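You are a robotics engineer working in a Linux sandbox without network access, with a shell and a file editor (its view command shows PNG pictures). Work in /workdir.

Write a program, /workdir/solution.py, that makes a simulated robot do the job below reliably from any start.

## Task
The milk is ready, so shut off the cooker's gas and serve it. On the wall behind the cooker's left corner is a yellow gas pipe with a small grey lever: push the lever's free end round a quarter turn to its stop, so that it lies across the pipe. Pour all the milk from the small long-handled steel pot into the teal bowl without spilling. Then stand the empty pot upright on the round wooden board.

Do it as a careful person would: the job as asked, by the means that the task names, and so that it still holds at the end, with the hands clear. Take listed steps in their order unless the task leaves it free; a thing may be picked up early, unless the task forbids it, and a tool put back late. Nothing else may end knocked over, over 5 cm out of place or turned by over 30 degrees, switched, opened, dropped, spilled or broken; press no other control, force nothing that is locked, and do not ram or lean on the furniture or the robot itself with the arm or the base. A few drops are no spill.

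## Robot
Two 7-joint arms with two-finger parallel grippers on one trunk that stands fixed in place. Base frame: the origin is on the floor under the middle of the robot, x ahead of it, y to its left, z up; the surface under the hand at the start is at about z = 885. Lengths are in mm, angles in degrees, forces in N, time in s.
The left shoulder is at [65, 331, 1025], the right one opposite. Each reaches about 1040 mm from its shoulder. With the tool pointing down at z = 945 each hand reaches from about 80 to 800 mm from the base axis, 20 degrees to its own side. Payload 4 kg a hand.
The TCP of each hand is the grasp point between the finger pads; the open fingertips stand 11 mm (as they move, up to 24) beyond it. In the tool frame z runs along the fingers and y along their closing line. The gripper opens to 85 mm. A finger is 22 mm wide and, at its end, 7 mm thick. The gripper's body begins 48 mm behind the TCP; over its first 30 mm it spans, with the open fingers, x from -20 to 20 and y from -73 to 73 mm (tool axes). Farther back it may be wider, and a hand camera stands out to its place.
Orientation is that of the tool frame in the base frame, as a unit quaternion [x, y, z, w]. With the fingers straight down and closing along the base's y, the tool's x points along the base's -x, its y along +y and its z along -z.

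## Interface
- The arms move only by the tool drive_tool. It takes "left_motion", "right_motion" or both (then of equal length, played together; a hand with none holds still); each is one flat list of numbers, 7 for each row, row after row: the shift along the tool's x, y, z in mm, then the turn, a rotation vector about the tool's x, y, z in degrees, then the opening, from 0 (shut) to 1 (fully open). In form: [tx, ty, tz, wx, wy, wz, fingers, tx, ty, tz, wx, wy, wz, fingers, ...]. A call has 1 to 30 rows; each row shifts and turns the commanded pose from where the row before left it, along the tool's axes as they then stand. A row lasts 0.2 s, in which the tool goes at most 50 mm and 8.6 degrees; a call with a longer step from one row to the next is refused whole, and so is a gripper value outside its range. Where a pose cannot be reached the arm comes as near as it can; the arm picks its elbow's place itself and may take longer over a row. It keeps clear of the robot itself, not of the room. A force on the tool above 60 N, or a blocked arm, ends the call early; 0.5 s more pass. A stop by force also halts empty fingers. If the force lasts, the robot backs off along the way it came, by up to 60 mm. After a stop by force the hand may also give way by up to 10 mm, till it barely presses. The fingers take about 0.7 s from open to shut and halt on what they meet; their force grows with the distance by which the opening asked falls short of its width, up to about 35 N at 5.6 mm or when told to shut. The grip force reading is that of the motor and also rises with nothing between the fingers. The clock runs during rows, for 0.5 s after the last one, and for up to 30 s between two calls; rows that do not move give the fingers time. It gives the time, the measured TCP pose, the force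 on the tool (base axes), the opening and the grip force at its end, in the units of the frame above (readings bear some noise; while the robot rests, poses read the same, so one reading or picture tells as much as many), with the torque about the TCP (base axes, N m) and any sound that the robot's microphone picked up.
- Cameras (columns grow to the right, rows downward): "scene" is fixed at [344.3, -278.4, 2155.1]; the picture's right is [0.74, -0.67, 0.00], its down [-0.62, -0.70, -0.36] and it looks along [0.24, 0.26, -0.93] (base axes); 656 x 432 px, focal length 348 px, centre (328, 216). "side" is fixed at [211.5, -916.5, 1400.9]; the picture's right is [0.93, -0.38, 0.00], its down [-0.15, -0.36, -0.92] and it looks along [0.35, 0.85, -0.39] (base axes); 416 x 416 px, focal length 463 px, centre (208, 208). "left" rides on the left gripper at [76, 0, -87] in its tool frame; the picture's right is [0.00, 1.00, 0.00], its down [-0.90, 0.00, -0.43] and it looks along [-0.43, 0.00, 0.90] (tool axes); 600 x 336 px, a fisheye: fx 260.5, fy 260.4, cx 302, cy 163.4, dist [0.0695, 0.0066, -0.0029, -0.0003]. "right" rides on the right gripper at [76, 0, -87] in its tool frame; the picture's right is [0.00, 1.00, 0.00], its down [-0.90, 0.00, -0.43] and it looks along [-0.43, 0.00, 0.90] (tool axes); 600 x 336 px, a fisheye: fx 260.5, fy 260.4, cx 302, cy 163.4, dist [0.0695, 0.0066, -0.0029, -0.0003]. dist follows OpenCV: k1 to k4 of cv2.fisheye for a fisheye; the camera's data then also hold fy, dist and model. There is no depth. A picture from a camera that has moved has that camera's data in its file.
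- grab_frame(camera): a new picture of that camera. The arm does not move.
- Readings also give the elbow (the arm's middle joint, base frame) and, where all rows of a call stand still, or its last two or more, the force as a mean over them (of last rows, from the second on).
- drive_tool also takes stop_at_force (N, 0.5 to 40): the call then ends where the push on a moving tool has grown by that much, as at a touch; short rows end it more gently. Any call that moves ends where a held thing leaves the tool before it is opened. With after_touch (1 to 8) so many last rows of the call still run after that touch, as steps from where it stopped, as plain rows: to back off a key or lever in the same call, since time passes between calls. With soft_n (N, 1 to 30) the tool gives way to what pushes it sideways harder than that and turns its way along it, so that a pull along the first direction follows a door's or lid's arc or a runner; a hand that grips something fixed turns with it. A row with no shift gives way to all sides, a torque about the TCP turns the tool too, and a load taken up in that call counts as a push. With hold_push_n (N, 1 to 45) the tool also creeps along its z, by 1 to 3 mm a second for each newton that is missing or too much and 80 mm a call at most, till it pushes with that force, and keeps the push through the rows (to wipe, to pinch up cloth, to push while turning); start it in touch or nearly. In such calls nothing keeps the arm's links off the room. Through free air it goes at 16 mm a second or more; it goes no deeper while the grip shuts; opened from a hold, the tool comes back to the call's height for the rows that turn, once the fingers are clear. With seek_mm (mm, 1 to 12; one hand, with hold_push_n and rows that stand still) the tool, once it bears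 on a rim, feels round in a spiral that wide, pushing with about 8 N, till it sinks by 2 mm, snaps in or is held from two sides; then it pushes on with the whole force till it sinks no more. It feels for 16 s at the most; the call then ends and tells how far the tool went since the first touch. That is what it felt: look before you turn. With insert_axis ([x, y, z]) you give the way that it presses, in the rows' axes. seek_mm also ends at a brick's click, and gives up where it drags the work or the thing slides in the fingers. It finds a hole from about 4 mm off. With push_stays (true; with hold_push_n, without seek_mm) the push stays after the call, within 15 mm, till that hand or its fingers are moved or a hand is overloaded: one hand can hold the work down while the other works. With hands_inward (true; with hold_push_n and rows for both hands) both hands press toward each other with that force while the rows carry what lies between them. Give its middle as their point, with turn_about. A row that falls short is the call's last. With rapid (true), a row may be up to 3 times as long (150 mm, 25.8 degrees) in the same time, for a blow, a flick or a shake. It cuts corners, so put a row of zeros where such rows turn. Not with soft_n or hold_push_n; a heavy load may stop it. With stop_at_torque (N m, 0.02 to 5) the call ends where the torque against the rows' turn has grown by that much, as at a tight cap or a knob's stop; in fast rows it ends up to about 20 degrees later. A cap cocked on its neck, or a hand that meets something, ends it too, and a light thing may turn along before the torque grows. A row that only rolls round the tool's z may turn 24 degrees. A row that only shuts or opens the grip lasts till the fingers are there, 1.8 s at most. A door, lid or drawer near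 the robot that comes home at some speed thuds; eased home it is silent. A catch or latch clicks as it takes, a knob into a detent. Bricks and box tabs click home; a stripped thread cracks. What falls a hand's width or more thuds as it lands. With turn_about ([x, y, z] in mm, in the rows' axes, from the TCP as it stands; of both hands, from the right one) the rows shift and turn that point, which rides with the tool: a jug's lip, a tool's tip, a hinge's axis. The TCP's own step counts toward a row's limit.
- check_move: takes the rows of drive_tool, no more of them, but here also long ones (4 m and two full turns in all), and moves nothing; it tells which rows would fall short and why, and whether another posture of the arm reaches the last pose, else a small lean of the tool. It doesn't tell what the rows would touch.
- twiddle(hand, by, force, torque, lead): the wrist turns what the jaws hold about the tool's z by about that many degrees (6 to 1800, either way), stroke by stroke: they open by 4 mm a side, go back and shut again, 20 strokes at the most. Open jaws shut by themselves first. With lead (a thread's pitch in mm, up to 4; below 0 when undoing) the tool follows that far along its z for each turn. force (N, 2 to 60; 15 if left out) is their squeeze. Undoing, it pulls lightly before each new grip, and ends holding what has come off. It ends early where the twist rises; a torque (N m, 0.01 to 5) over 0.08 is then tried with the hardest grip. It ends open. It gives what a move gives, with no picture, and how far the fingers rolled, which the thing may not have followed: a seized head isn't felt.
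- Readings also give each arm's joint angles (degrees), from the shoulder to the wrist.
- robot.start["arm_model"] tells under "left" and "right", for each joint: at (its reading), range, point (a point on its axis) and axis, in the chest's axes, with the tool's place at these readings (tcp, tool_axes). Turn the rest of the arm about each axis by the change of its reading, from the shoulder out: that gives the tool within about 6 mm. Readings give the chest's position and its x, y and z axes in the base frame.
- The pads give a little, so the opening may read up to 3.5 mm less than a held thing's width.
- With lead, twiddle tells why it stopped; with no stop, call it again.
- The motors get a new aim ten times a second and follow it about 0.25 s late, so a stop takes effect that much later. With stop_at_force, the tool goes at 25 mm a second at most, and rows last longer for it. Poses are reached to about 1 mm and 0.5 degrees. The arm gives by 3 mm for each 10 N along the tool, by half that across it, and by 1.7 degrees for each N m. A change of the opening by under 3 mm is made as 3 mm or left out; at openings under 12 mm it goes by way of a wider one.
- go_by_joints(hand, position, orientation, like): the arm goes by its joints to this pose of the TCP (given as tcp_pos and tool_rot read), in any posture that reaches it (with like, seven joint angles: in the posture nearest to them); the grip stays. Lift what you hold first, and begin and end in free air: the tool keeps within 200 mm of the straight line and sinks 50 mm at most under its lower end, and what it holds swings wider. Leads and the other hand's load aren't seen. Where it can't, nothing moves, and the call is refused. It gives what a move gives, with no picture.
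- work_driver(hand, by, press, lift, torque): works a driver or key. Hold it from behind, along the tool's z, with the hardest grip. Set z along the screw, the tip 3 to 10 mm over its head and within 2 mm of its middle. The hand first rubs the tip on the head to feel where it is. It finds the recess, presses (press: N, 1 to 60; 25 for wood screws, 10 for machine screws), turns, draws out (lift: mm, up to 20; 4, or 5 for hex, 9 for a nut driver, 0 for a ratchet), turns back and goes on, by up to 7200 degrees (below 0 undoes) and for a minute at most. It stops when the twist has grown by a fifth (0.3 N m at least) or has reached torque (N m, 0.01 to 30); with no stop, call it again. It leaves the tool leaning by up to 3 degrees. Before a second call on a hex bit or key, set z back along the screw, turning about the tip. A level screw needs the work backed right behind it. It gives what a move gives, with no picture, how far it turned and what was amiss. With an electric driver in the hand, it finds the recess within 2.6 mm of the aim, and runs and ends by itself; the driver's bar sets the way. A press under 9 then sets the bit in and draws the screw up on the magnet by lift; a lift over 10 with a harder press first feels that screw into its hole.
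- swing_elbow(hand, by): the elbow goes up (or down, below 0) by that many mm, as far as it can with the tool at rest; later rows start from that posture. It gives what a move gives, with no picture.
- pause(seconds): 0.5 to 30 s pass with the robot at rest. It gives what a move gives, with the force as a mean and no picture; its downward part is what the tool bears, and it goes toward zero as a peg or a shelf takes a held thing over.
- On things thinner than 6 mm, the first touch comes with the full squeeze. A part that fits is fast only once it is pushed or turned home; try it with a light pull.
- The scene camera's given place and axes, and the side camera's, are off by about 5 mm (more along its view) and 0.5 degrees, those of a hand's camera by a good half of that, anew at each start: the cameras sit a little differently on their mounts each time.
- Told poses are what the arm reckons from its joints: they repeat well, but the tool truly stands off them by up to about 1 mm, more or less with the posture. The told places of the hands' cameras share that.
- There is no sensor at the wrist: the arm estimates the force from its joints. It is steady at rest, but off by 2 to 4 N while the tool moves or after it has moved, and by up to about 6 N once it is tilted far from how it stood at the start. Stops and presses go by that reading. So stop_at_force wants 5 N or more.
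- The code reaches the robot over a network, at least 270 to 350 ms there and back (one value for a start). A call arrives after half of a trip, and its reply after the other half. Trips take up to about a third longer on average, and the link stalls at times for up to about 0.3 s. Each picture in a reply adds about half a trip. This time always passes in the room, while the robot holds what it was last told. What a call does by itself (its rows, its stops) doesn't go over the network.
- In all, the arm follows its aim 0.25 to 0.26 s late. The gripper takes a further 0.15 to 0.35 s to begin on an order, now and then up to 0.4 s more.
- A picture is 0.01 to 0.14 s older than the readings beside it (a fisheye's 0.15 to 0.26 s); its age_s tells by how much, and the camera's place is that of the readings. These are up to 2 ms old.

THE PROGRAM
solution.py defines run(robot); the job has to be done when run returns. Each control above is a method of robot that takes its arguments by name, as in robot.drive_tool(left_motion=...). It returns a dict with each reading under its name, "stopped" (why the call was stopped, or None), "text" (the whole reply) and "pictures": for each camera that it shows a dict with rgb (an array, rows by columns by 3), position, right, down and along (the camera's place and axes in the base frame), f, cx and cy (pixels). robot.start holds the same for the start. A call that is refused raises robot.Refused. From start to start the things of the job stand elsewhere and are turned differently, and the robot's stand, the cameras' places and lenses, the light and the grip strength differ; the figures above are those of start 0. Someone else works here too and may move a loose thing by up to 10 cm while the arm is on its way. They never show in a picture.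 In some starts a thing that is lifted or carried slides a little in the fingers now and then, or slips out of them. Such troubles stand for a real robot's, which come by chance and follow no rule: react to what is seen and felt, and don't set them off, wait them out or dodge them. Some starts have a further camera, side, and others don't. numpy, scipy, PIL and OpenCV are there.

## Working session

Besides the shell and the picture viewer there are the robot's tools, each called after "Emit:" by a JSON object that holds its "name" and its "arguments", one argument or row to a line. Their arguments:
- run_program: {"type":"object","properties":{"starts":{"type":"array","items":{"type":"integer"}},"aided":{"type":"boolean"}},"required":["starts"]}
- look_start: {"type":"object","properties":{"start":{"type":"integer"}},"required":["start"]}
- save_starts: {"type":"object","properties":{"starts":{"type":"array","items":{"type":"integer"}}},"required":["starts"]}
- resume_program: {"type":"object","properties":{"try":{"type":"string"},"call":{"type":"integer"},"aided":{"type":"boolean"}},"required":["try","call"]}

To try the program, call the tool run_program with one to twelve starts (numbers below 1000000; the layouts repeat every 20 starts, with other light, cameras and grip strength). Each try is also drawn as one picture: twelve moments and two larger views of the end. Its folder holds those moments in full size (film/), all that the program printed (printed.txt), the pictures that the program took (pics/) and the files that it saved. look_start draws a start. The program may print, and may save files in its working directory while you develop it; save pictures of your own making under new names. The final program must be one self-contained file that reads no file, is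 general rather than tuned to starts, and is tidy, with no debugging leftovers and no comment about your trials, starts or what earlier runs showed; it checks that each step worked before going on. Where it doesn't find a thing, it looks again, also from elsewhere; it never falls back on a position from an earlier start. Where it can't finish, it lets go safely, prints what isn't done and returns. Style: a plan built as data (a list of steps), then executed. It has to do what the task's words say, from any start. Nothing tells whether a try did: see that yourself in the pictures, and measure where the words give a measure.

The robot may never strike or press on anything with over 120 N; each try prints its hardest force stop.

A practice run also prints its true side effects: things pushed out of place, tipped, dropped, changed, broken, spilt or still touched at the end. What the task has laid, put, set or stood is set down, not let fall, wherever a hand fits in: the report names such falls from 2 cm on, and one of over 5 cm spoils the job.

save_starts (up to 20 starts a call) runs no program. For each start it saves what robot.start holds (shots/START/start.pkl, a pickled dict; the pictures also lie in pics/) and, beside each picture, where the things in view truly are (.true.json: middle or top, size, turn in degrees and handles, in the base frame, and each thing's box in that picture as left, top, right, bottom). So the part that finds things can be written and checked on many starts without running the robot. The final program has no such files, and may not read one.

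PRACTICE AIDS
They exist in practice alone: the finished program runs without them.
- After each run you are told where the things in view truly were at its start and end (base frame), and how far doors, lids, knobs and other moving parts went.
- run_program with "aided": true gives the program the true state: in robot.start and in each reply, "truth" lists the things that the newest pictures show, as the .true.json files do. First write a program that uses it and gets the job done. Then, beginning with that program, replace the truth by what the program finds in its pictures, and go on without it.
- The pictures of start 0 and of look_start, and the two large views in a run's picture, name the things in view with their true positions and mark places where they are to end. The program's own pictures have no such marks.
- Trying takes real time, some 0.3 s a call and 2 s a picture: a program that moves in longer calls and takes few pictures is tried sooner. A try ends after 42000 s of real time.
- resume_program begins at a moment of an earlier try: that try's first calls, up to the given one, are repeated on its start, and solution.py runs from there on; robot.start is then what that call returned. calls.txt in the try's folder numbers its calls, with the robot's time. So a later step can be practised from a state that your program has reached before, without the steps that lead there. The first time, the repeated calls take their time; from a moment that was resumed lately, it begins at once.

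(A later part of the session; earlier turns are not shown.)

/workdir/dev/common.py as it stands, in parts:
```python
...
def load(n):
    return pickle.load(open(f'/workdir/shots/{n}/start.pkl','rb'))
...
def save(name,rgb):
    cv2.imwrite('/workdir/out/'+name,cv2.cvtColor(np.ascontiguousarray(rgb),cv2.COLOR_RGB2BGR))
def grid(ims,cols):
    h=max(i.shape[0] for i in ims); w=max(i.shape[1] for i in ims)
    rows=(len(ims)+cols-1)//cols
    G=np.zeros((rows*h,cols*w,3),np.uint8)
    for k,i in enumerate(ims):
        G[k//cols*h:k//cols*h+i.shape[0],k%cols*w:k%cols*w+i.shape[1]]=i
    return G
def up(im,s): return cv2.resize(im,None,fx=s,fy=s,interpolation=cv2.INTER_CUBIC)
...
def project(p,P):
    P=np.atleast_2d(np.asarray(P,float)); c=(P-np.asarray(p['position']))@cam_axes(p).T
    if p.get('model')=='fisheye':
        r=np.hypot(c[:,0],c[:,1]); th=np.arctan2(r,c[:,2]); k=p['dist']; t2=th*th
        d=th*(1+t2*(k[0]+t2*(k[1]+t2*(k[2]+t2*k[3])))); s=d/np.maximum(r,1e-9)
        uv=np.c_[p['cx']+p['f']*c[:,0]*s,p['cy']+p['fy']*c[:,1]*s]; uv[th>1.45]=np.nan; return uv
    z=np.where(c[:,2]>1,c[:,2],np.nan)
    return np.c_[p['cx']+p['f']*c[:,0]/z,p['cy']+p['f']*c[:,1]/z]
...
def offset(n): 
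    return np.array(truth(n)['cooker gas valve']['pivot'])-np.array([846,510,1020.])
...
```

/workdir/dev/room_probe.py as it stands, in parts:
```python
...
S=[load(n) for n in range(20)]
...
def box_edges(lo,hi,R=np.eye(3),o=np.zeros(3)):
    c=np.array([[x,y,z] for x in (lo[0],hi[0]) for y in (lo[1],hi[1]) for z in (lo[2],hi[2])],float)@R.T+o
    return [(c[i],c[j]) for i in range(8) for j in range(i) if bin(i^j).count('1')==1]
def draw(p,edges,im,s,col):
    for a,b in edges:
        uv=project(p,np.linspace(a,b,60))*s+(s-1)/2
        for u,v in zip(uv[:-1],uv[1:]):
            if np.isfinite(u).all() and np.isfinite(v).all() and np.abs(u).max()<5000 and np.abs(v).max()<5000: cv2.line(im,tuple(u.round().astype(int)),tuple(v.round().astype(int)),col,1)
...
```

```bash
cd /workdir/dev; cat > kin.py <<'E'
import numpy as np
import cv2
from scipy.optimize import minimize, least_squares
from scipy.spatial.transform import Rotation

X, Y, Z = np.eye(3)


def unit(v):
    return np.asarray(v, float) / np.linalg.norm(v)


def turn(axis, degrees):
    return Rotation.from_rotvec(unit(axis) * degrees, degrees=True).as_matrix()


def pointing(heading, dip, roll=0.0):
    """Tool frame whose fingers point along a heading, dipped below level, with the camera on top."""
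    level = np.column_stack([Z, -Y, X])
    return turn(Z, heading) @ turn(Y, dip) @ level @ turn(Z, roll)


HAND_BALLS = np.array([
    [0, 0, -250, 50], [0, 0, -200, 48], [0, 0, -155, 48], [0, 0, -110, 46],
    [58, -25, -165, 28], [58, 25, -165, 28], [76, 0, -92, 30], [-50, 0, -105, 28],
    [0, -45, -68, 32], [0, 45, -68, 32], [0, -42, -28, 24], [0, 42, -28, 24], [0, 0, -10, 20]], float)


class Arm:
    def __init__(self, start, side):
        model = start["arm_model"][side]
        chest, chest_axes = np.array(start["chest position"]), np.array(start["chest axes"])
        self.side = side
        self.rest = np.array(model["at"])
        self.low, self.high = np.array(model["range"]).T
        self.points = chest + np.array(model["point"]) @ chest_axes
        self.axes = np.array(model["axis"]) @ chest_axes
        self.axes /= np.linalg.norm(self.axes, axis=1, keepdims=True)
        self.tcp = chest + np.array(model["tcp"]) @ chest_axes
        self.tool = Rotation.from_matrix((np.array(model["tool_axes"]) @ chest_axes).T).as_matrix()

    def chain(self, q):
        q = np.atleast_2d(q)
        rot, shift = np.tile(np.eye(3), (len(q), 1, 1)), np.zeros((len(q), 3))
        points, axes = [], []
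        for angle, point, axis in zip(np.radians(q - self.rest).T, self.points, self.axes):
            points.append(rot @ point + shift)
            axes.append(rot @ axis)
            k = np.cross(np.eye(3), axis)
            rot = rot @ (np.eye(3) + np.sin(angle)[:, None, None] * k + (1 - np.cos(angle))[:, None, None] * (k @ k))
            shift = points[-1] - rot @ point
        return np.stack(points, 1), np.stack(axes, 1), rot @ self.tcp + shift, rot @ self.tool

    def pose(self, q):
        _, _, tcp, tool = self.chain(q)
        return tcp[0], tool[0]

    def solve(self, pos, rot, seeds, rounds=50, spare=4.0):
        q = np.array(np.atleast_2d(seeds), float)
        for _ in range(rounds):
            points, axes, tcp, tool = self.chain(q)
            miss = np.hstack([pos - tcp, 200 * Rotation.from_matrix(rot @ tool.transpose(0, 2, 1)).as_rotvec()])
            error = np.linalg.norm(miss, axis=1)
            if error.max() < 0.05:
                break
            jac = np.concatenate([np.cross(axes, tcp[:, None] - points), 200 * axes], 2)
            step = (jac @ np.linalg.solve(jac.transpose(0, 2, 1) @ jac + 100 * np.eye(6), miss[..., None]))[..., 0]
            step *= np.minimum(1, 0.4 / (np.abs(step).max(1, keepdims=True) + 1e-9))
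            q = np.clip(q + np.degrees(step), self.low + spare, self.high - spare)
        return q, error < 1.0

    def balls(self, q, load=None):
        points, _, tcp, tool = self.chain(q)
        shoulder, elbow, wrist = points[:, 1:2], points[:, 3:4], points[:, 5:6]
        upper = shoulder + (elbow - shoulder) * np.array([0.3, 0.45, 0.6, 0.73, 0.86, 1.0])[:, None]
        fore = elbow + (wrist - elbow) * np.array([0.2, 0.4, 0.6, 0.8, 1.0])[:, None]
        hand = HAND_BALLS if load is None else np.vstack([HAND_BALLS, load])
        centres = np.concatenate([upper, fore, tcp[:, None] + hand[:, :3] @ tool.transpose(0, 2, 1)], 1)
        return centres, np.r_[55, 52, 52, 55, 62, 72, 60, 50, 48, 54, 60, hand[:, 3]]


class Box:
    def __init__(self, low, high, rot=np.eye(3), origin=np.zeros(3)):
        self.half = (np.array(high, float) - low) / 2
        self.centre = origin + rot @ (low + self.half)
        self.rot = rot

    def distance(self, points):
        d = np.abs((points - self.centre) @ self.rot) - self.half
        return np.linalg.norm(np.maximum(d, 0), axis=-1) + np.minimum(d.max(-1), 0)


ROBOT_BOXES = [Box((-95, -470, 600), (160, 470, 742)), Box((-100, -42, 740), (-15, 42, 1500)),
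               Box((-95, -125, 1400), (105, 125, 1620)),
               Box((12, 282, 740), (108, 378, 1070)), Box((12, -378, 740), (108, -282, 1070))]


def room_boxes(o):
    boxes = [Box(lo, hi, np.eye(3), o) for lo, hi in [
        ((860, -1500, 0), (1200, 620, 2500)),
        ((275, -1500, 0), (860, 500, 892)),
        ((225, -180, 0), (860, 380, 915)),
        ((810, -180, 0), (860, 380, 945)),
        ((370, 135, 900), (540, 325, 1095)),
        ((430, -1200, 1000), (860, -660, 2500)),
        ((600, -700, 890), (860, -330, 1130)),
        ((-1500, 1200, 0), (1200, 2000, 2500)),
        ((590, -95, 900), (780, 15, 985))]]
    hinge, swing = o + (838, 641, 0), turn(Z, 6)
    boxes.append(Box((-700, -22, 0), (0, 22, 2000), swing, hinge))
    boxes.append(Box((-680, -85, 900), (-505, 85, 960), swing, hinge))
    boxes.append(Box((-665, -70, 960), (-635, 70, 1110), swing, hinge))
    return boxes


class Planner:
    def __init__(self, arm, boxes, other, load=None):
        self.arm, self.boxes, self.other, self.load = arm, boxes, other, load
        self.rng = np.random.default_rng(0)

    def gaps(self, q):
        centres, radii = self.arm.balls(q, self.load)
        gap = np.min([box.distance(centres) for box in self.boxes + ROBOT_BOXES[:3]], 0)
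        gap[:, 5:] = np.minimum(gap[:, 5:], np.min([box.distance(centres[:, 5:]) for box in ROBOT_BOXES[3:]], 0))
        apart = lambda a, b: np.sqrt(np.maximum((a * a).sum(-1)[..., None] + (b * b).sum(-1)[..., None, :] - 2 * a @ np.swapaxes(b, -1, -2), 0))
        gap = np.minimum(gap, (apart(centres, self.other[0]) - self.other[1]).min(-1))
        gap[:, 12:] = np.minimum(gap[:, 12:], (apart(centres[:, 12:], centres[:, :5]) - radii[:5]).min(-1))
        return gap - radii

    def clearance(self, q):
        return self.gaps(q).min(1)

    def line(self, a, b, step=2.0):
        return np.linspace(a, b, int(np.abs(b - a).max() / step) + 2)

    def postures(self, pos, rot, near, count=150):
        seeds = np.vstack([near, self.rng.uniform(self.arm.low, self.arm.high, (count, 7)) * 0.9])
        q, ok = self.arm.solve(pos, rot, seeds)
        return q[ok]

    def connect(self, a, b, margin, tries=3000):
        need_a, need_b = self.clearance(np.array([a, b])) - 2

        def free(p, q):
            line = self.line(p, q)
            need = np.minimum(margin, np.minimum(need_a + 0.5 * np.abs(line - a).max(1), need_b + 0.5 * np.abs(line - b).max(1)))
            good = self.clearance(line) >= need
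            return line, len(line) if good.all() else int(np.argmin(good))

        line, n = free(a, b)
        if n == len(line):
            return [a, b]
        trees = [([a], [-1]), ([b], [-1])]

        def grow(tree, goal, reach):
            nodes, parents = tree
            i = int(np.argmin(np.linalg.norm((np.array(nodes) - goal) * WEIGHT, axis=1)))
            span = np.abs(goal - nodes[i]).max()
            line, n = free(nodes[i], nodes[i] + (goal - nodes[i]) * min(1, reach / max(span, 1e-6)))
            if n < min(4, len(line)):
                return None
            nodes.append(line[n - 1])
            parents.append(i)
            return nodes[-1]

        def trace(tree):
            path, i = [], len(tree[0]) - 1
            while i >= 0:
                path.append(tree[0][i])
                i = tree[1][i]
            return path

        for k in range(tries):
            new = grow(trees[k % 2], self.rng.uniform(self.arm.low + 5, self.arm.high - 5), 40)
            met = None if new is None else grow(trees[1 - k % 2], new, 400)
            if met is not None and np.allclose(met, new):
                path = trace(trees[0])[::-1] + trace(trees[1])[1:]
                break
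        else:
            return None
        for _ in range(60):
            dense = np.vstack([self.line(p, q, 6)[:-1] for p, q in zip(path, path[1:])] + [b])
            i, j = np.sort(self.rng.integers(0, len(dense), 2))
            line, n = free(dense[i], dense[j])
            if n == len(line):
                path = list(dense[:i + 1]) + list(dense[j:])
        return path

    def relax(self, path, count=24, comfort=70.0):
        path = np.array(path)
        run = np.r_[0, np.cumsum(np.linalg.norm(np.diff(path, axis=0) * WEIGHT, axis=1))]
        q0 = np.column_stack([np.interp(np.linspace(0, run[-1], count), run, c) for c in path.T])

        def cost(x):
            q = np.vstack([q0[0], x.reshape(-1, 7), q0[-1]])
            probes = q[1:-1, None] + np.vstack([np.zeros(7), 0.2 * np.eye(7)])
            crowd = (np.maximum(comfort - self.gaps(probes.reshape(-1, 7)), 0) ** 3).sum(1).reshape(-1, 8) / 400
            step = np.diff(q, axis=0) * WEIGHT
            grad = (crowd[:, 1:] - crowd[:, :1]) / 0.2 + 2 * (step[:-1] - step[1:]) * WEIGHT
            return crowd[:, 0].sum() + (step ** 2).sum(), grad.ravel()

        bounds = list(zip(self.arm.low + 4, self.arm.high - 4)) * (count - 2)
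        x = minimize(cost, q0[1:-1].ravel(), jac=True, method="L-BFGS-B", bounds=bounds, options={"maxiter": 80}).x
        return np.vstack([q0[0], x.reshape(-1, 7), q0[-1]])

    def legs(self, path):
        """The fewest corners of a path that keep its clearance and that go_by_joints accepts."""
        corners, i = [], 0
        gap = self.clearance(path)
        while i < len(path) - 1:
            for j in range(len(path) - 1, i, -1):
                line = self.line(path[i], path[j])
                tcp = self.arm.chain(line)[2]
                bulge = np.linalg.norm(tcp - np.linspace(tcp[0], tcp[-1], len(tcp)), axis=1).max()
                sink = min(tcp[0, 2], tcp[-1, 2]) - tcp[:, 2].min()
                if bulge < 120 and sink < 30 and self.clearance(line).min() > min(gap[i:j + 1].min(), 60) - 5:
                    break
            corners.append(path[j])
            i = j
        return corners


WEIGHT = np.array([1, 1.3, 0.9, 1, 0.6, 0.6, 0.35])
E
cat > t_plan.py <<'E'
from common import *
from kin import *
import time
np.set_printoptions(precision=0,suppress=True,linewidth=150)
for n in (0,1,3,4,8,12,16,17):
    s=load(n);o=offset(n)
    L,R=Arm(s,'left'),Arm(s,'right')
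    qL,qR=np.array(s['left_joint angles']),np.array(s['right_joint angles'])
    c,r=R.balls(qR)
    P=Planner(L,room_boxes(o),(c[0],r))
    t=time.time()
    goal=P.postures(o+(700,505,1090),pointing(12,20),qL)
    g=P.clearance(goal)
    print(n,'fk err',L.pose(qL)[0]-s['left_tcp_pos'],'start gap',P.clearance(qL),'goals',len(goal),'best gap',g.max())
    cost=np.linalg.norm((goal-qL)*WEIGHT,axis=1)+4*np.maximum(70-g,0)
    b=goal[np.argmin(cost)]
    path=P.connect(qL,b,25)
    if path is None: print('none');continue
    t1=time.time()
    q=P.relax(path); legs=P.legs(q)
    dense=np.vstack([P.line(a,b) for a,b in zip([qL]+legs,legs)])
    print('  t',round(t1-t,1),round(time.time()-t1,1),'min gap',P.clearance(dense).min(),P.clearance(q))
    for l in legs: print('    ',l,L.pose(l)[0],L.chain(l)[0][0,3])
E
python3 t_plan.py
```

```text
0 fk err [-0.  0. -0.] start gap [5.] goals 96 best gap 28.755840664849984
  t 0.7 1.0 min gap 5.0637015054774395 [  5.  55.  69.  85. 101.  95.  78.  65.  65.  60.  58.  56.  62.  64.  62.  62.  63.  64.  64.  64.  63.  60.  53.  29.]
     [ 65. -44.  59.  37.  15.  69. -89.] [ 352.  775. 1588.] [ -55.  593. 1332.]
     [ 60. -45.  42.  33.   4.  49. -71.] [ 212.  730. 1788.] [ -83.  589. 1324.]
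     [ 58. -45.  33.  32.  -2.  40. -63.] [ 120.  691. 1862.] [ -92.  581. 1326.]
     [ 56. -43.  24.  31.  -9.  32. -55.] [  38.  633. 1916.] [ -95.  570. 1334.]
     [ 56. -37.  15.  36. -15.  29. -47.] [  56.  483. 1947.] [ -76.  544. 1360.]
     [ 61. -30.  17.  44. -15.  26. -42.] [ 188.  330. 1926.] [ -36.  513. 1391.]
     [ 66. -25.  25.  51. -15.  22. -37.] [ 308.  268. 1885.] [  -4.  492. 1408.]
     [ 84. -17.  57.  68. -12.   8. -23.] [ 570.  230. 1708.] [  56.  445. 1430.]
     [110. -14. 101.  91.  -9.  -8.  -3.] [ 720.  322. 1435.] [ 105.  416. 1434.]
     [133. -24. 146. 115.  -4. -25.  17.] [ 700.  505. 1090.] [ 186.  441. 1411.]
1 fk err [ 0. -0.  0.] start gap [22.] goals 88 best gap 28.828965184276996
  t 0.4 0.9 min gap -10.483820763651106 [22. 59. 68. 76. 79. 85. 83. 69. 63. 57. 53. 56. 70. 67. 66. 67. 67. 65. 64. 62. 60. 57. 55. 29.]
     [ 66. -33.  67.  24.  14.  75. -55.] [ 342.  751. 1641.] [ -22.  541. 1379.]
     [ 63. -32.  52.  13.   3.  57. -27.] [ 211.  689. 1848.] [ -32.  528. 1385.]
     [ 62. -30.  46.   8.  -5.  49. -16.] [ 122.  652. 1921.] [ -32.  518. 1390.]
     [ 61. -27.  42.   6. -16.  41.  -6.] [  71.  578. 1974.] [ -22.  495. 1403.]
     [ 64. -14.  38.   7. -25.  40.   4.] [ 146.  353. 2004.] [  23.  421. 1434.]
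     [ 70.  -9.  45.  17. -25.  35.   6.] [ 278.  248. 1972.] [  47.  387. 1441.]
     [127.  -9. 123.  84.  -7.  -8.  19.] [ 726.  331. 1495.] [ 107.  367. 1441.]
     [155. -20. 166. 117.  -4. -26.   8.] [ 700.  455. 1090.] [ 197.  374. 1421.]
3 fk err [0. 0. 0.] start gap [-7.] goals 91 best gap 28.765290340852275
  t 0.4 0.9 min gap -6.649854512476701 [-7. 52. 62. 65. 65. 64. 62. 64. 70. 57. 56. 57. 57. 61. 64. 64. 64. 64. 65. 65. 66. 64. 50. 29.]
     [-93.  -1.  -5.  45.   4.  52. -43.] [  60.  847. 1641.] [  55.  321. 1445.]
     [-84.  -7.   2.  35.   4.  18. -14.] [  76.  649. 1936.] [  50.  281. 1443.]
     [-78. -11.   0.  30.   2.   4.  -9.] [  91.  469. 2021.] [  38.  253. 1438.]
     [-70. -11.  -4.  30.   1.  -2.   0.] [ 119.  422. 2031.] [  27.  254. 1437.]
     [-63. -12.  -9.  33.  -1.  -8.   6.] [ 149.  392. 2028.] [  15.  254. 1436.]
     [-55. -12. -14.  39.  -2. -11.  12.] [ 194.  382. 2014.] [   4.  258. 1436.]
     [-49. -12. -18.  45.  -4. -13.  17.] [ 257.  378. 1988.] [  -3.  266. 1436.]
     [-43. -10. -22.  51.  -5. -14.  21.] [ 342.  383. 1946.] [   1.  283. 1439.]
     [-37.  -7. -23.  58.  -7. -15.  23.] [ 438.  389. 1885.] [  15.  303. 1442.]
     [-29.   1. -24.  72. -10. -18.  25.] [ 612.  402. 1714.] [  61.  337. 1446.]
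     [-18.  26. -13. 107. -17. -23.  19.] [ 750.  455. 1090.] [ 230.  393. 1405.]
4 fk err [-1.  0. -0.] start gap [81.] goals 89 best gap 29.03102904233745
  t 0.1 1.0 min gap 28.755839088016472 [81. 85. 79. 74. 70. 68. 68. 68. 69. 70. 72. 73. 72. 70. 72. 71. 68. 67. 66. 66. 65. 66. 66. 29.]
     [ 48.   7.  46.  98. -64.  75. 142.] [ 448.   22. 1197.] [ 105.  291. 1441.]
     [  40.   24.   67.  124. -137.   41.  132.] [ 667.  409. 1105.] [ 199.  226. 1408.]
     [  40.   25.   69.  126. -144.   38.  132.] [ 650.  455. 1090.] [ 207.  220. 1403.]
8 fk err [-0.  0.  0.] start gap [23.] goals 90 best gap 28.75588902291915
  t 0.3 0.9 min gap 23.23992563249783 [23. 56. 63. 74. 75. 63. 61. 63. 65. 64. 60. 64. 69. 75. 64. 67. 69. 71. 68. 65. 65. 61. 61. 29.]
     [-27. -24.  19.  47.   3.  56. -49.] [ 182.  605. 1740.] [ -91.  258. 1411.]
     [-24. -27.  15.  45.   1.  48. -41.] [ 163.  526. 1818.] [-116.  258. 1400.]
     [-20. -28.   9.  44.  -2.  41. -32.] [ 166.  450. 1866.] [-128.  266. 1396.]
     [-17. -28.   4.  44.  -6.  36. -24.] [ 182.  382. 1890.] [-131.  278. 1396.]
     [-13. -25.  -2.  47.  -9.  32. -17.] [ 242.  326. 1884.] [-117.  294. 1405.]
     [-10. -21.  -4.  50. -10.  29. -11.] [ 323.  308. 1855.] [ -92.  308. 1416.]
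     [ -1.  -4.  -2.  66. -11.  18.   7.] [ 607.  300. 1652.] [  27.  335. 1444.]
     [  6.  30.  12.  99. -17. -18.   8.] [ 800.  405. 1090.] [ 270.  313. 1389.]
12 fk err [-0. -0. -0.] start gap [17.] goals 88 best gap 28.828911573851997
  t 0.5 0.8 min gap 17.217732908253907 [ 17.  59.  66.  68.  68.  74.  74.  74.  67.  63.  62.  61.  61.  71.  79.  85.  91. 101. 116.  96.  81.  75.  70.  29.]
     [  42.  -43.   38.   60. -139.  -49.   36.] [ 276.  740. 1645.] [-146.  522. 1337.]
     [  35.  -44.   22.   55. -132.  -15.   42.] [  62.  637. 1879.] [-178.  501. 1326.]
     [  33.  -42.   15.   55. -131.   -5.   46.] [  27.  541. 1924.] [-173.  490. 1336.]
     [  33.  -38.   11.   58. -129.    3.   50.] [  63.  429. 1941.] [-153.  475. 1357.]
     [  34.  -30.    9.   65. -128.    7.   54.] [ 196.  312. 1911.] [-111.  454. 1388.]
     [  37.    4.   40.   94. -138.   21.   84.] [ 703.  266. 1446.] [  91.  316. 1444.]
     [  36.   31.   65.  118. -142.   36.  124.] [ 700.  455. 1090.] [ 244.  209. 1383.]
16 fk err [-0.  0.  0.] start gap [61.] goals 108 best gap 28.755839096299965
  t 0.4 0.9 min gap 28.755839088016828 [61. 67. 68. 68. 66. 76. 79. 66. 62. 66. 66. 64. 62. 62. 64. 63. 65. 63. 55. 54. 61. 70. 77. 29.]
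     [ 12. -15.  26.  53.  12.  49. -96.] [ 435.  541. 1681.] [ -40.  357. 1433.]
     [ 17. -21.  20.  46.  18.  31. -82.] [ 312.  490. 1862.] [ -79.  379. 1419.]
     [ 21. -22.  16.  44.  20.  22. -75.] [ 261.  439. 1920.] [ -83.  391. 1416.]
     [ 25. -22.  12.  43.  21.  14. -69.] [ 217.  389. 1959.] [ -79.  401. 1415.]
     [ 29. -21.   7.  42.  22.   7. -64.] [ 182.  335. 1983.] [ -68.  409. 1418.]
     [ 34. -18.   2.  43.  22.   1. -60.] [ 182.  270. 1988.] [ -46.  408. 1424.]
     [ 38. -12.  -0.  47.  23.  -1. -56.] [ 262.  165. 1952.] [  -7.  390. 1436.]
     [ 41.  -5.   1.  51.  23.  -0. -54.] [ 371.   73. 1883.] [  33.  360. 1444.]
     [ 43.  26.  25.  69.  23.  -2. -50.] [ 782.  -17. 1378.] [ 200.  207. 1402.]
     [ 44.  45.  53.  85.  21.  -3. -58.] [ 850.  255. 1090.] [ 284.  124. 1316.]
17 fk err [-0. -0. -0.] start gap [127.] goals 99 best gap 28.963113433951136
  t 0.1 1.0 min gap 28.7558390880168 [127. 133. 112.  94.  79.  69.  67.  72.  68.  68.  77.  87.  86.  83.  77.  74.  77.  73.  70.  67.  69.  76.  75.  29.]
     [ 38.   9.  42.  84. -47.  85. 137.] [ 470.  103. 1201.] [ 119.  292. 1440.]
     [  18.   33.   56.  100. -118.   48.  117.] [ 771.  447. 1132.] [ 285.  265. 1375.]
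     [  15.   37.   58.  103. -130.   42.  113.] [ 750.  555. 1090.] [ 313.  271. 1356.]
```

```bash
cd /workdir/dev; cat > t_ov.py <<'E'
from room_probe import *
from kin import *
np.set_printoptions(precision=0,suppress=True,linewidth=150)
for n in range(20):
    s=S[n];o=offset(n); L=Arm(s,'left'); qL=np.array(s['left_joint angles'])
    c,r=L.balls(qL); B=room_boxes(o)+ROBOT_BOXES[:3]
    d=np.array([b.distance(c[0])-r for b in B]); i,j=np.unravel_index(d.argmin(),d.shape)
    print(n,qL,'box',i,'ball',j,round(d.min()),end=' | ' if n%2==0 else '\n')
ims=[]
for n,c in [(3,'left'),(0,'left'),(16,'left'),(0,'scene')]:
    p=S[n]['pictures'][c]; sc=1.35; im=up(p['rgb'],sc)
    for b in room_boxes(offset(n))[9:]:
        draw(p,box_edges(-b.half,b.half,b.rot,b.centre),im,sc,(0,255,0))
    if c=='scene':
        cc,r=Arm(S[n],'left').balls(np.array(S[n]['left_joint angles']))
        c2,r2=Arm(S[n],'right').balls(np.array(S[n]['right_joint angles']))
        for P,rr in zip(np.vstack([cc[0],c2[0]]),np.r_[r,r2]):
            uv=project(p,P)[0]*sc; cv2.circle(im,tuple(uv.astype(int)),int(rr*p['f']*sc/((P-p['position'])@p['along'])),(255,0,0),1)
    ims.append(im)
save('a.png',grid(ims,2))
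E
python3 t_ov.py
```

```text
0 [  82.  -37.  102.   46.   42.  118. -135.] box 9 ball 6 5 | 1 [  85.  -36.  104.   46.   41.  117. -138.] box 9 ball 5 22
2 [  90.  -32.  119.   46.   31.  114. -134.] box 9 ball 6 30 | 3 [ -91.    9.  -33.   65.    5.  107. -121.] box 9 ball 8 -7
4 [ 58.  -3.  29.  80.   1. 102. 151.] box 9 ball 5 81 | 5 [  57.  -21.   89.   66.   23.  112. -138.] box 9 ball 9 18
6 [  54.  -17.   93.   73.   18.  105. -136.] box 9 ball 9 7 | 7 [118. -18.  80.  77.  19. 106. 146.] box 9 ball 5 41
8 [ -38.    7.   27.   67.   -3.  107. -116.] box 9 ball 8 23 | 9 [ -50.    7.   12.   65.   -2.  108. -118.] box 9 ball 8 24
10 [  85.  -37.  102.   46.   42.  118. -138.] box 9 ball 4 24 | 11 [  85.  -37.  102.   46.   42.  118. -138.] box 9 ball 4 24
12 [  57.  -32.   73.   73. -147. -113.   28.] box 9 ball 8 17 | 13 [ 28.   0.  -0.  77.   0. 102. 151.] box 11 ball 0 88
14 [  82.  -37.  102.   46.   42.  118. -135.] box 9 ball 6 9 | 15 [ -91.    8.  -31.   70.    4.  103. -119.] box 9 ball 8 -5
16 [   0.    6.   40.   72.   -4.  103. -141.] box 9 ball 7 61 | 17 [ 58.  -8.  30.  74.   4. 113. 152.] box 14 ball 15 127
18 [ 34.   2.   4.  76.  -0. 102. 150.] box 11 ball 0 88 | 19 [ 28.   4.  -4.  73.   0. 102. 148.] box 11 ball 0 88
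```

View /workdir/out/a.png

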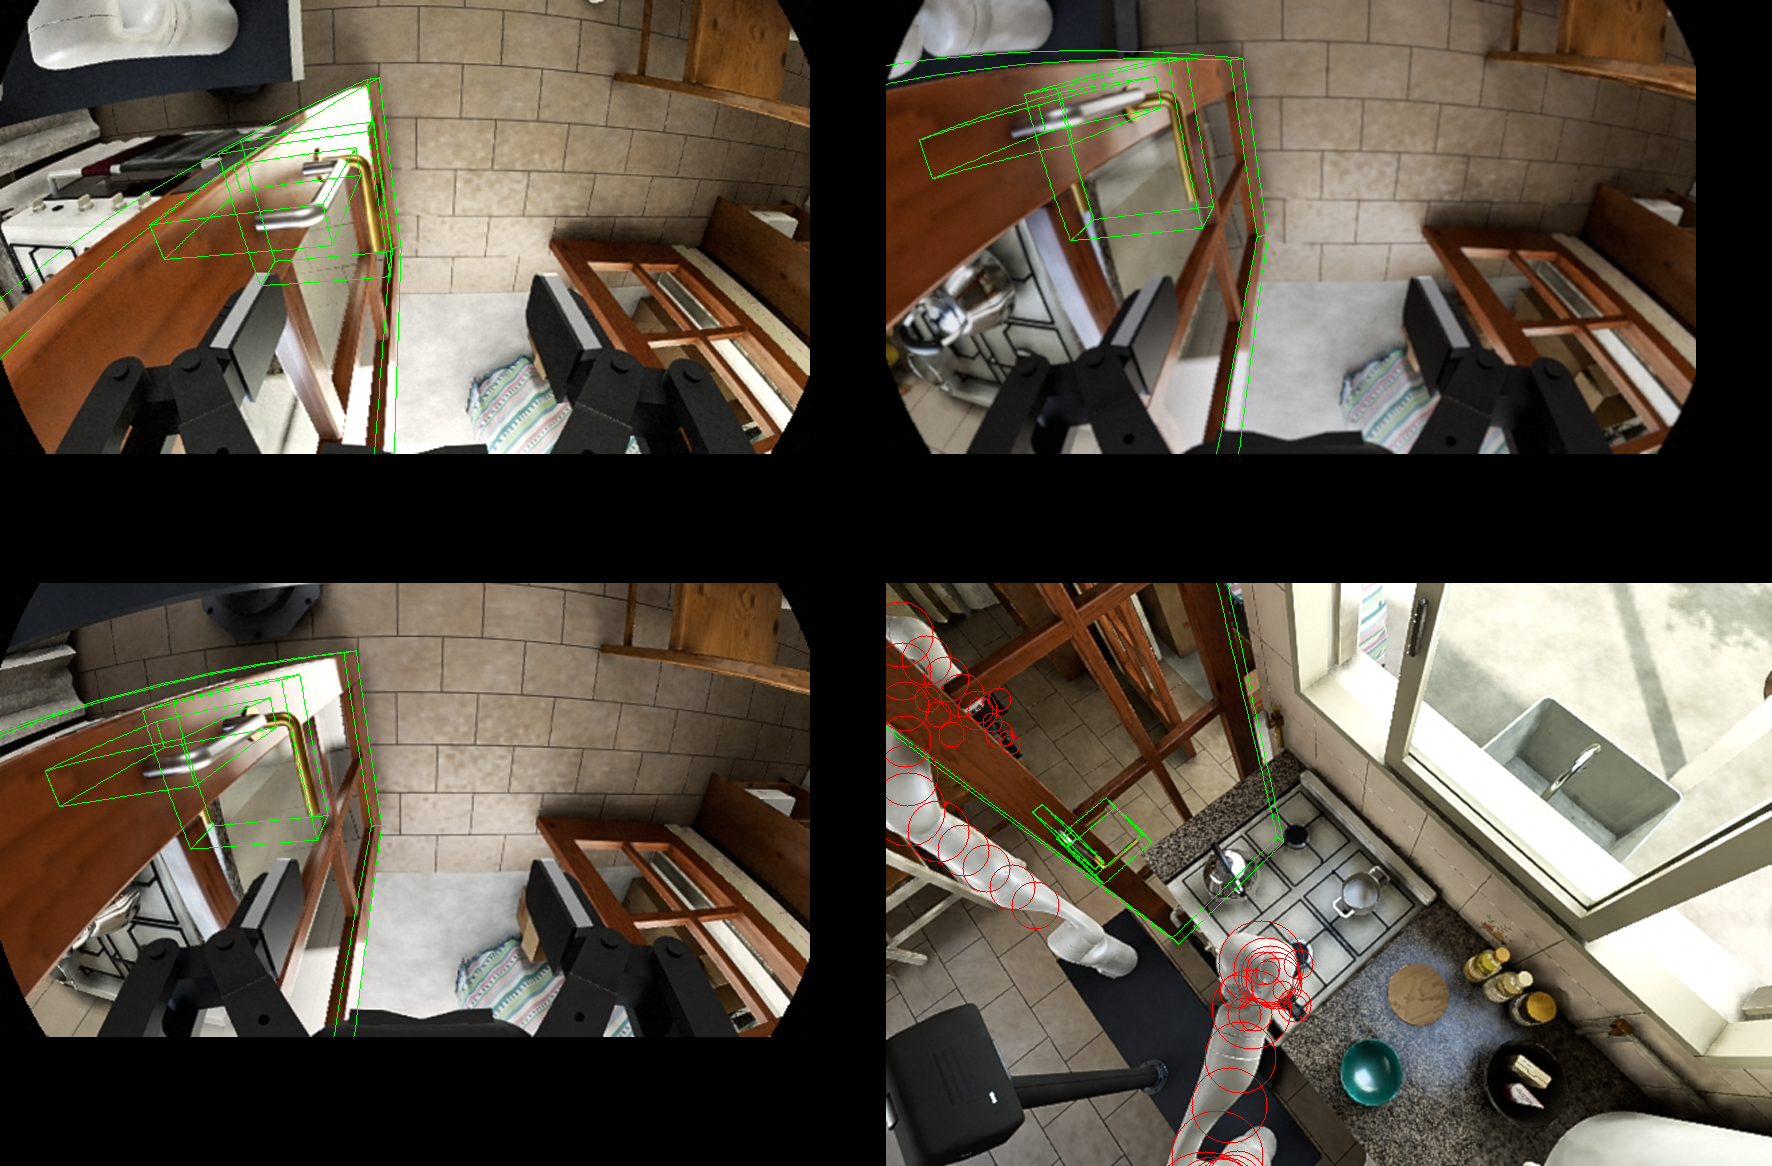

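```bash
cd /workdir/dev; python3 - <<'E'
s=open('kin.py').read()
s=s.replace('''    def relax(self, path, count=24, comfort=70.0):''','''    def crowding(self, q, comfort=70.0):
        probes = np.atleast_2d(q)[:, None] + np.vstack([np.zeros(7), 0.2 * np.eye(7)])
        crowd = (np.maximum(comfort - self.gaps(probes.reshape(-1, 7)), 0) ** 3).sum(1).reshape(-1, 8) / 400
        return crowd[:, 0].sum(), (crowd[:, 1:] - crowd[:, :1]) / 0.2

    def escape(self, q, wanted=45.0):
        for _ in range(40):
            if self.clearance(q)[0] >= wanted:
                break
            slope = self.crowding(q, wanted + 10)[1][0] / WEIGHT ** 2
            q = np.clip(q - 0.5 * slope / np.abs(slope).max(), self.arm.low + 1, self.arm.high - 1)
        return q

    def route(self, a, b):
        if self.clearance(self.line(a, b)).min() >= min(50, self.clearance(np.array([a, b])).min() - 2):
            return self.legs(self.line(a, b, 6))
        a1, b1 = self.escape(a), self.escape(b)
        path = self.connect(a1, b1, 25)
        if path is None:
            return None
        worst = lambda p: min(self.clearance(self.line(u, v)).min() for u, v in zip(p, p[1:]))
        smooth = self.relax(path)
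        if worst(smooth) < worst(path) - 5:
            smooth = path
        corners = [a1] + self.legs(np.array(smooth)) + [b]
        return [q for p, q in zip([a] + corners, corners) if np.abs(q - p).max() > 0.1]

    def relax(self, path, count=36):''')
s=s.replace('''            probes = q[1:-1, None] + np.vstack([np.zeros(7), 0.2 * np.eye(7)])
            crowd = (np.maximum(comfort - self.gaps(probes.reshape(-1, 7)), 0) ** 3).sum(1).reshape(-1, 8) / 400
            step = np.diff(q, axis=0) * WEIGHT
            grad = (crowd[:, 1:] - crowd[:, :1]) / 0.2 + 2 * (step[:-1] - step[1:]) * WEIGHT
            return crowd[:, 0].sum() + (step ** 2).sum(), grad.ravel()
''','''            crowd, slope = self.crowding(q[1:-1])
            step = np.diff(q, axis=0) * WEIGHT
            return crowd + 2 * (step ** 2).sum(), (slope + 4 * (step[:-1] - step[1:]) * WEIGHT).ravel()
''')
s=s.replace("min(gap[i:j + 1].min(), 60) - 5","min(gap[i:j + 1].min(), 55) - 5")
s+='''

class Rig:
    def __init__(self, robot, boxes):
        self.robot, self.now, self.boxes = robot, robot.start, boxes
        self.arms = {s: Arm(robot.start, s) for s in ("left", "right")}

    def joints(self, side):
        return np.array(self.now[side + "_joint angles"])

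    def pose(self, side):
        return np.array(self.now[side + "_tcp_pos"]), Rotation.from_quat(self.now[side + "_tool_rot"]).as_matrix()

    def planner(self, side, load=None):
        other = "left" if side == "right" else "right"
        c, r = self.arms[other].balls(self.joints(other))
        return Planner(self.arms[side], self.boxes, (c[0], r), load)

    def travel(self, side, pos, rot, goal=None):
        P, q = self.planner(side), self.joints(side)
        if goal is None:
            goals = P.postures(pos, rot, q)
            cost = np.linalg.norm((goals - q) * WEIGHT, axis=1) + (np.maximum(70 - P.gaps(goals), 0) ** 2).sum(1) / 10
            cost += (np.maximum(25 - np.minimum(goals - P.arm.low, P.arm.high - goals), 0) ** 2).sum(1) / 3
            goal = goals[np.argmin(cost)]
        for leg in P.route(q, goal):
            p, r = P.arm.pose(leg)
            self.now = self.robot.go_by_joints(hand=side, position=p.tolist(), orientation=Rotation.from_matrix(r).as_quat().tolist(), like=leg.tolist())
            print('leg', side, leg.round(), 'dq', (self.joints(side) - leg).round(1), 'dp', (self.pose(side)[0] - p).round(1), self.now['time_s'], self.now['stopped'], 'gap', P.clearance(self.joints(side)).round())

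    def glide(self, side, poses, opening, step=30.0, swing=6.0, **options):
        p, r = self.pose(side)
        rows = []
        for pos, rot in poses:
            twist = Rotation.from_matrix(r.T @ rot).as_rotvec(degrees=True)
            n = max(1, int(np.ceil(max(np.linalg.norm(pos - p) / step, np.linalg.norm(twist) / swing))))
            shift = (pos - p) / n
            for _ in range(n):
                rows.append([*(r.T @ shift), *(twist / n), opening])
                r = r @ Rotation.from_rotvec(twist / n, degrees=True).as_matrix()
            p = np.array(pos, float)
        for i in range(0, len(rows), 30):
            self.now = self.robot.drive_tool(**{side + "_motion": np.ravel(rows[i:i + 30]).tolist()}, **options)
            if self.now["stopped"]:
                break
        print('glide', side, len(rows), 'q', self.joints(side).round(), 'dp', (self.pose(side)[0] - p).round(1), 'F', self.now[side + '_contact_force'], 'T', self.now[side + '_torque'], 'w', self.now[side + '_grip_width'], self.now[side + '_grasp_force'], self.now['time_s'], self.now['stopped'], list(self.now['pictures']))
        return self.now["stopped"]
'''
open('kin.py','w').write(s)
E
cat > e1.py <<'E'

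def run(robot):
    np.set_printoptions(suppress=True, linewidth=170)
    T = {t['name']: t for t in robot.start['truth']}
    v = np.array(T['cooker gas valve']['pivot']); o = v - (846, 510, 1020)
    rig = Rig(robot, room_boxes(o))
    rig.travel('left', v + (-170, -20, 60), pointing(12, 20))
    robot.grab_frame(camera='left')
    rig.glide('left', [(v + (-90, 0, 20), pointing(10, 10))], 1.0)
    print(rig.now['text'])
    rig.glide('left', [(v + (-70, -70, 20), pointing(35, 10))], 1.0)
    rig.glide('left', [(v + (-80, 0, 70), pointing(10, 35))], 1.0)
    rig.glide('left', [(v + (-80, 20, 45), pointing(10, 15))], 0.0)
    pot = np.array(T['small pot']['centre'])
    rig.travel('right', pot + (-120, 0, 130), pointing(0, 55))
    robot.grab_frame(camera='right')
    rig.glide('right', [(pot + (-75, 0, 75), pointing(0, 70))], 1.0)
    rig.glide('right', [(pot + (-110, 0, 45), pointing(0, 30))], 1.0)
    rig.glide('right', [(pot + (-110, -80, 80), pointing(30, 30)), (pot + (-30, -100, 40), pointing(70, 30))], 1.0)
E
cat kin.py e1.py > ../solution.py
```

```text
(no output)
```

Emit:
{"name": "run_program", "arguments": {
  "starts": [0],
  "aided": true
}}

```text
start 0: the program ran to its end; ended at 62 s after 21 calls; force stops 0; side effects: french right was changed; picture: runs/002_start0/film.png
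truly, at the start (base frame, mm): cooker gas valve middle [828.0, 510.0, 1035.0], turned to 90.0 degrees (shut 0.0, open 90.0); small pot middle [685.0, -40.0, 948.0], turned 0.0 degrees; bowl middle [398.0, -382.0, 922.0], turned 47.0 degrees; round serving board middle [621.0, -332.0, 898.0], turned -20.0 degrees; french door lever middle [220.0, 576.0, 930.0], turned to -0.0 degrees (shut 0.0, open 40.0); right french door middle [494.0, 605.0, 972.0], turned to 96.0 degrees (shut 0.0, open 100.0); front right burner knob middle [290.0, -100.0, 815.0], turned to 0.0 degrees (shut 0.0, open 160.0); ignition button middle [296.0, -30.0, 815.0], slid to -0.0 (shut 0.0, open 4.0); kettle lid middle [457.0, 243.0, 1022.0], turned 80.0 degrees; back right burner knob middle [290.0, 65.0, 815.0], turned to 0.0 degrees (shut 0.0, open 160.0); stove kettle middle [455.0, 230.0, 1002.0], turned 80.0 degrees
truly, at the end (base frame, mm): cooker gas valve middle [828.0, 510.0, 1035.0], turned to 90.0 degrees (shut 0.0, open 90.0); small pot middle [685.0, -40.0, 948.0], turned 0.0 degrees; bowl middle [398.0, -382.0, 922.0], turned 47.0 degrees; round serving board middle [621.0, -332.0, 898.0], turned -20.0 degrees; oil bottle middle [776.0, -390.0, 1005.0], turned -90.0 degrees; right french door middle [499.0, 682.0, 972.0], turned to 83.2 degrees (shut 0.0, open 100.0); vinegar bottle middle [776.0, -460.0, 1000.0], turned -80.0 degrees; front right burner knob middle [290.0, -100.0, 815.0], turned to 0.0 degrees (shut 0.0, open 160.0); ignition button middle [296.0, -30.0, 815.0], slid to -0.0 (shut 0.0, open 4.0); kettle lid middle [457.0, 243.0, 1022.0], turned 80.0 degrees; stove kettle middle [455.0, 230.0, 1002.0], turned 80.0 degrees; fig jam jar middle [796.0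, -545.0, 947.0], turned -90.0 degrees
truly, parts that move: cooker gas valve turns from 0 (shut) to 90 (open) degrees: 90 at the start, 90 to 90 on the way, 90 at the end; french door lever turns from 0 (shut) to 40 (open) degrees: -0 at the start, -0 to -0 on the way, -0 at the end; right french door turns from 0 (shut) to 100 (open) degrees: 96 at the start, 83.2 to 96 on the way, 83.2 at the end; front right burner knob turns from 0 (shut) to 160 (open) degrees: 0 at the start, 0 to 0 on the way, 0 at the end; ignition button slides from 0 (shut) to 4 (open) mm: -0 at the start, -0 to -0 on the way, -0 at the end; back right burner knob turns from 0 (shut) to 160 (open) degrees: 0 at the start, 0 to 0 on the way, 0 at the end; back left burner knob turns from 0 (shut) to 160 (open) degrees: 0 at the start, 0 to 0 on the way, 0 at the end; front left burner knob turns from 0 (shut) to 160 (open) degrees: 0 at the start, 0 to 0 on the way, 0 at the end
 62.   3.  15. -37.] dq [-0.3  0.1  0.  -0.1 -1.  -0.   0.9] dp [-0.2 -0.3  0.6] 20.5 None gap [62.]
leg left [104. -14.  89.  87.   6.  -2. -18.] dq [-0.2  0.4  0.   0.2  2.1 -0.2 -2.4] dp [-0.2 -0.4 -0.6] 23.6 None gap [68.]
leg left [141. -20. 155. 120.   4. -29.   6.] dq [-4.3 -0.8 -5.5  0.2 -3.3  0.   4.5] dp [-0.2 -0.1 -0.5] 27.4 None gap [49.]
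leg left [140. -20. 156. 120.   4. -29.   6.] dq [-4.7 -0.7 -6.   0.2 -3.2  0.2  4.4] dp [-0.6 -0.3  0.2] 28.4 None gap [41.]
glide left 4 q [138. -41. 149. 113.   4. -48.  18.] dp [1.  0.5 0.4] F [-1.2, 1.5, -1.1] T [-0.03, -0.11, -0.43] w 85.3 0.1 31.3 None []
time_s: 31.3
left_tcp_pos: [757.0, 510.5, 1040.4]
left_tool_rot: [0.762, 0.068, 0.641, -0.06]
left_contact_force: [-1.2, 1.5, -1.1]
left_torque: [-0.03, -0.11, -0.43]
left_grip_width: 85.3
left_grasp_force: 0.1
left_joint angles: [137.7, -40.9, 148.6, 112.7, 4.3, -47.6, 18.2]
left_elbow: [274.0, 501.0, 1345.1]
right_tcp_pos: [353.6, -131.3, 1202.7]
right_tool_rot: [0.001, 1.0, -0.001, 0.001]
right_contact_force: [0.6, 1.0, 1.1]
right_torque: [-0.05, 0.2, 0.01]
right_grip_width: 85.3
right_grasp_force: 0.1
right_joint angles: [30.3, 6.7, -4.4, 70.6, 0.6, 102.7, 145.4]
right_elbow: [103.9, -310.1, 1443.0]
left joints allow a turn about the tool's z of: [180.0, -360.0]
the left upper arm leant on something, up to 10 N
chest position: [0.0, -0.0, 1024.7]
chest axes: [[1.0, 0.0, 0.0], [0.0, 1.0, 0.0], [0.0, 0.0, 1.0]]
glide left 5 q [165. -45. 148. 102. -48. -69.  43.] dp [-0.4  0.1 -0.3] F [-2.7, 1.6, -0.8] T [-0.04, -0.11, -0.42] w 85.3 0.0 33.4 None []
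glide left 6 q [ 127.  -37.  123.   89. -107.  -24.  130.] dp [0.1 0.7 0. ] F [-1.8, 0.5, -0.2] T [-0.01, 0.15, -0.3] w 85.3 0.0 36.4 None []
glide left 4 q [124. -40. 122. 101. -44. -23.  72.] dp [  0.4 -10.1  13.9] F [-1.1, 1.4, 0.6] T [-0.09, 0.36, -0.28] w 0.0 26.8 39.4 stopped in row 4 (left hand): the arm was blocked; the commanded pose is now the measured one []
leg right [ 34.  20. -11.  88.  35.  51. -60.] dq [ 0.5 -0.2  1.   0.1 -1.  -0.5  0.9] dp [ 0.4 -0.3  0.4] 50.8 None gap [79.]
glide right 3 q [ 26.  33. -14.  70.  21.  62. -44.] dp [-1.2  0.6  0.3] F [-0.1, 0.2, 1.1] T [0.21, 0.12, 0.09] w 85.3 0.1 52.7 None []
glide right 7 q [  64.   28.   20.  117.  103.   34. -141.] dp [ 0.6 -0.8 -0.5] F [-0.7, 0.2, 0.7] T [0.23, 0.21, 0.19] w 85.3 0.0 55.5 None []
glide right 12 q [-32.  48. -44.  90. 139. -40. -76.] dp [-0.2  0.9 -0.4] F [0.7, 1.3, -0.2] T [-0.06, 0.32, 0.03] w 85.3 0.1 62.1 None []
```

```bash
cd /workdir/runs/002_start0; ls . pics film; head -12 printed.txt; cut -c1-200 calls.txt | head -30
```

```text
.:
calls.txt
film
film.png
pics
printed.txt
solution.py

film:
00_0s.png
01_8s.png
02_13s.png
03_13s.png
04_20s.png
05_27s.png
06_33s.png
07_39s.png
08_51s.png
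09_51s.png
10_62s.png
11_62s.png

pics:
000_left.json
000_left.png
000_right.json
000_right.png
000_scene.json
000_scene.png
000_side.json
000_side.png
016_left.json
016_left.png
025_right.json
025_right.png
leg left [  76.  -40.  103.   45.   42.  116. -135.] dq [ 0.3  0.1  0.3 -0.2 -0.1  0.1  0.2] dp [ 0.9 -0.6  0.6] 4.0 None gap [44.]
leg left [ 63. -45.  54.  38.  22.  66. -89.] dq [-0.5  0.4  1.1  0.3 -1.4 -0.3  0.3] dp [-0.6  0.6 -0.6] 8.2 None gap [102.]
leg left [ 57. -46.  27.  35.  10.  37. -65.] dq [ 0.2  0.2 -0.1 -0.6  0.3  0.7 -0.1] dp [-0.2 -0.1  0.4] 10.7 None gap [67.]
leg left [ 56. -45.  20.  35.   7.  31. -60.] dq [ 0.2  0.1 -0.6 -0.2  1.7  0.3 -0.8] dp [ 0.7  0.1 -0.1] 12.1 None gap [61.]
leg left [ 56. -42.  14.  36.   3.  26. -55.] dq [-0.6  0.   0.7 -0.1 -1.2  0.3  0.2] dp [ 0.2 -0.1 -0.6] 13.4 None gap [57.]
leg left [ 57. -37.  10.  41.   0.  23. -50.] dq [ 0.4 -0.2 -0.1 -0.1  0.6  0.1  0.1] dp [-0.6  2.1 -0.5] 15.5 None gap [55.]
leg left [ 61. -31.  13.  47.  -0.  24. -48.] dq [ 0.2 -0.2 -0.   0.1  0.2 -0.1 -0. ] dp [-1.   2.1  0. ] 17.5 None gap [55.]
leg left [ 75. -20.  40.  62.   3.  15. -37.] dq [-0.3  0.1  0.  -0.1 -1.  -0.   0.9] dp [-0.2 -0.3  0.6] 20.5 None gap [62.]
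leg left [104. -14.  89.  87.   6.  -2. -18.] dq [-0.2  0.4  0.   0.2  2.1 -0.2 -2.4] dp [-0.2 -0.4 -0.6] 23.6 None gap [68.]
leg left [141. -20. 155. 120.   4. -29.   6.] dq [-4.3 -0.8 -5.5  0.2 -3.3  0.   4.5] dp [-0.2 -0.1 -0.5] 27.4 None gap [49.]
leg left [140. -20. 156. 120.   4. -29.   6.] dq [-4.7 -0.7 -6.   0.2 -3.2  0.2  4.4] dp [-0.6 -0.3  0.2] 28.4 None gap [41.]
glide left 4 q [138. -41. 149. 113.   4. -48.  18.] dp [1.  0.5 0.4] F [-1.2, 1.5, -1.1] T [-0.03, -0.11, -0.43] w 85.3 0.1 31.3 None []
1 4.0 s go_by_joints
2 8.2 s go_by_joints
3 10.7 s go_by_joints
4 12.1 s go_by_joints
5 13.4 s go_by_joints
6 15.5 s go_by_joints
7 17.5 s go_by_joints
8 20.5 s go_by_joints
9 23.6 s go_by_joints
10 27.4 s go_by_joints
11 28.4 s go_by_joints
12 28.7 s grab_frame
13 31.3 s drive_tool
14 33.4 s drive_tool
15 36.4 s drive_tool
16 39.4 s drive_tool
17 50.8 s go_by_joints
18 51.1 s grab_frame
19 52.7 s drive_tool
20 55.5 s drive_tool
21 62.1 s drive_tool
```

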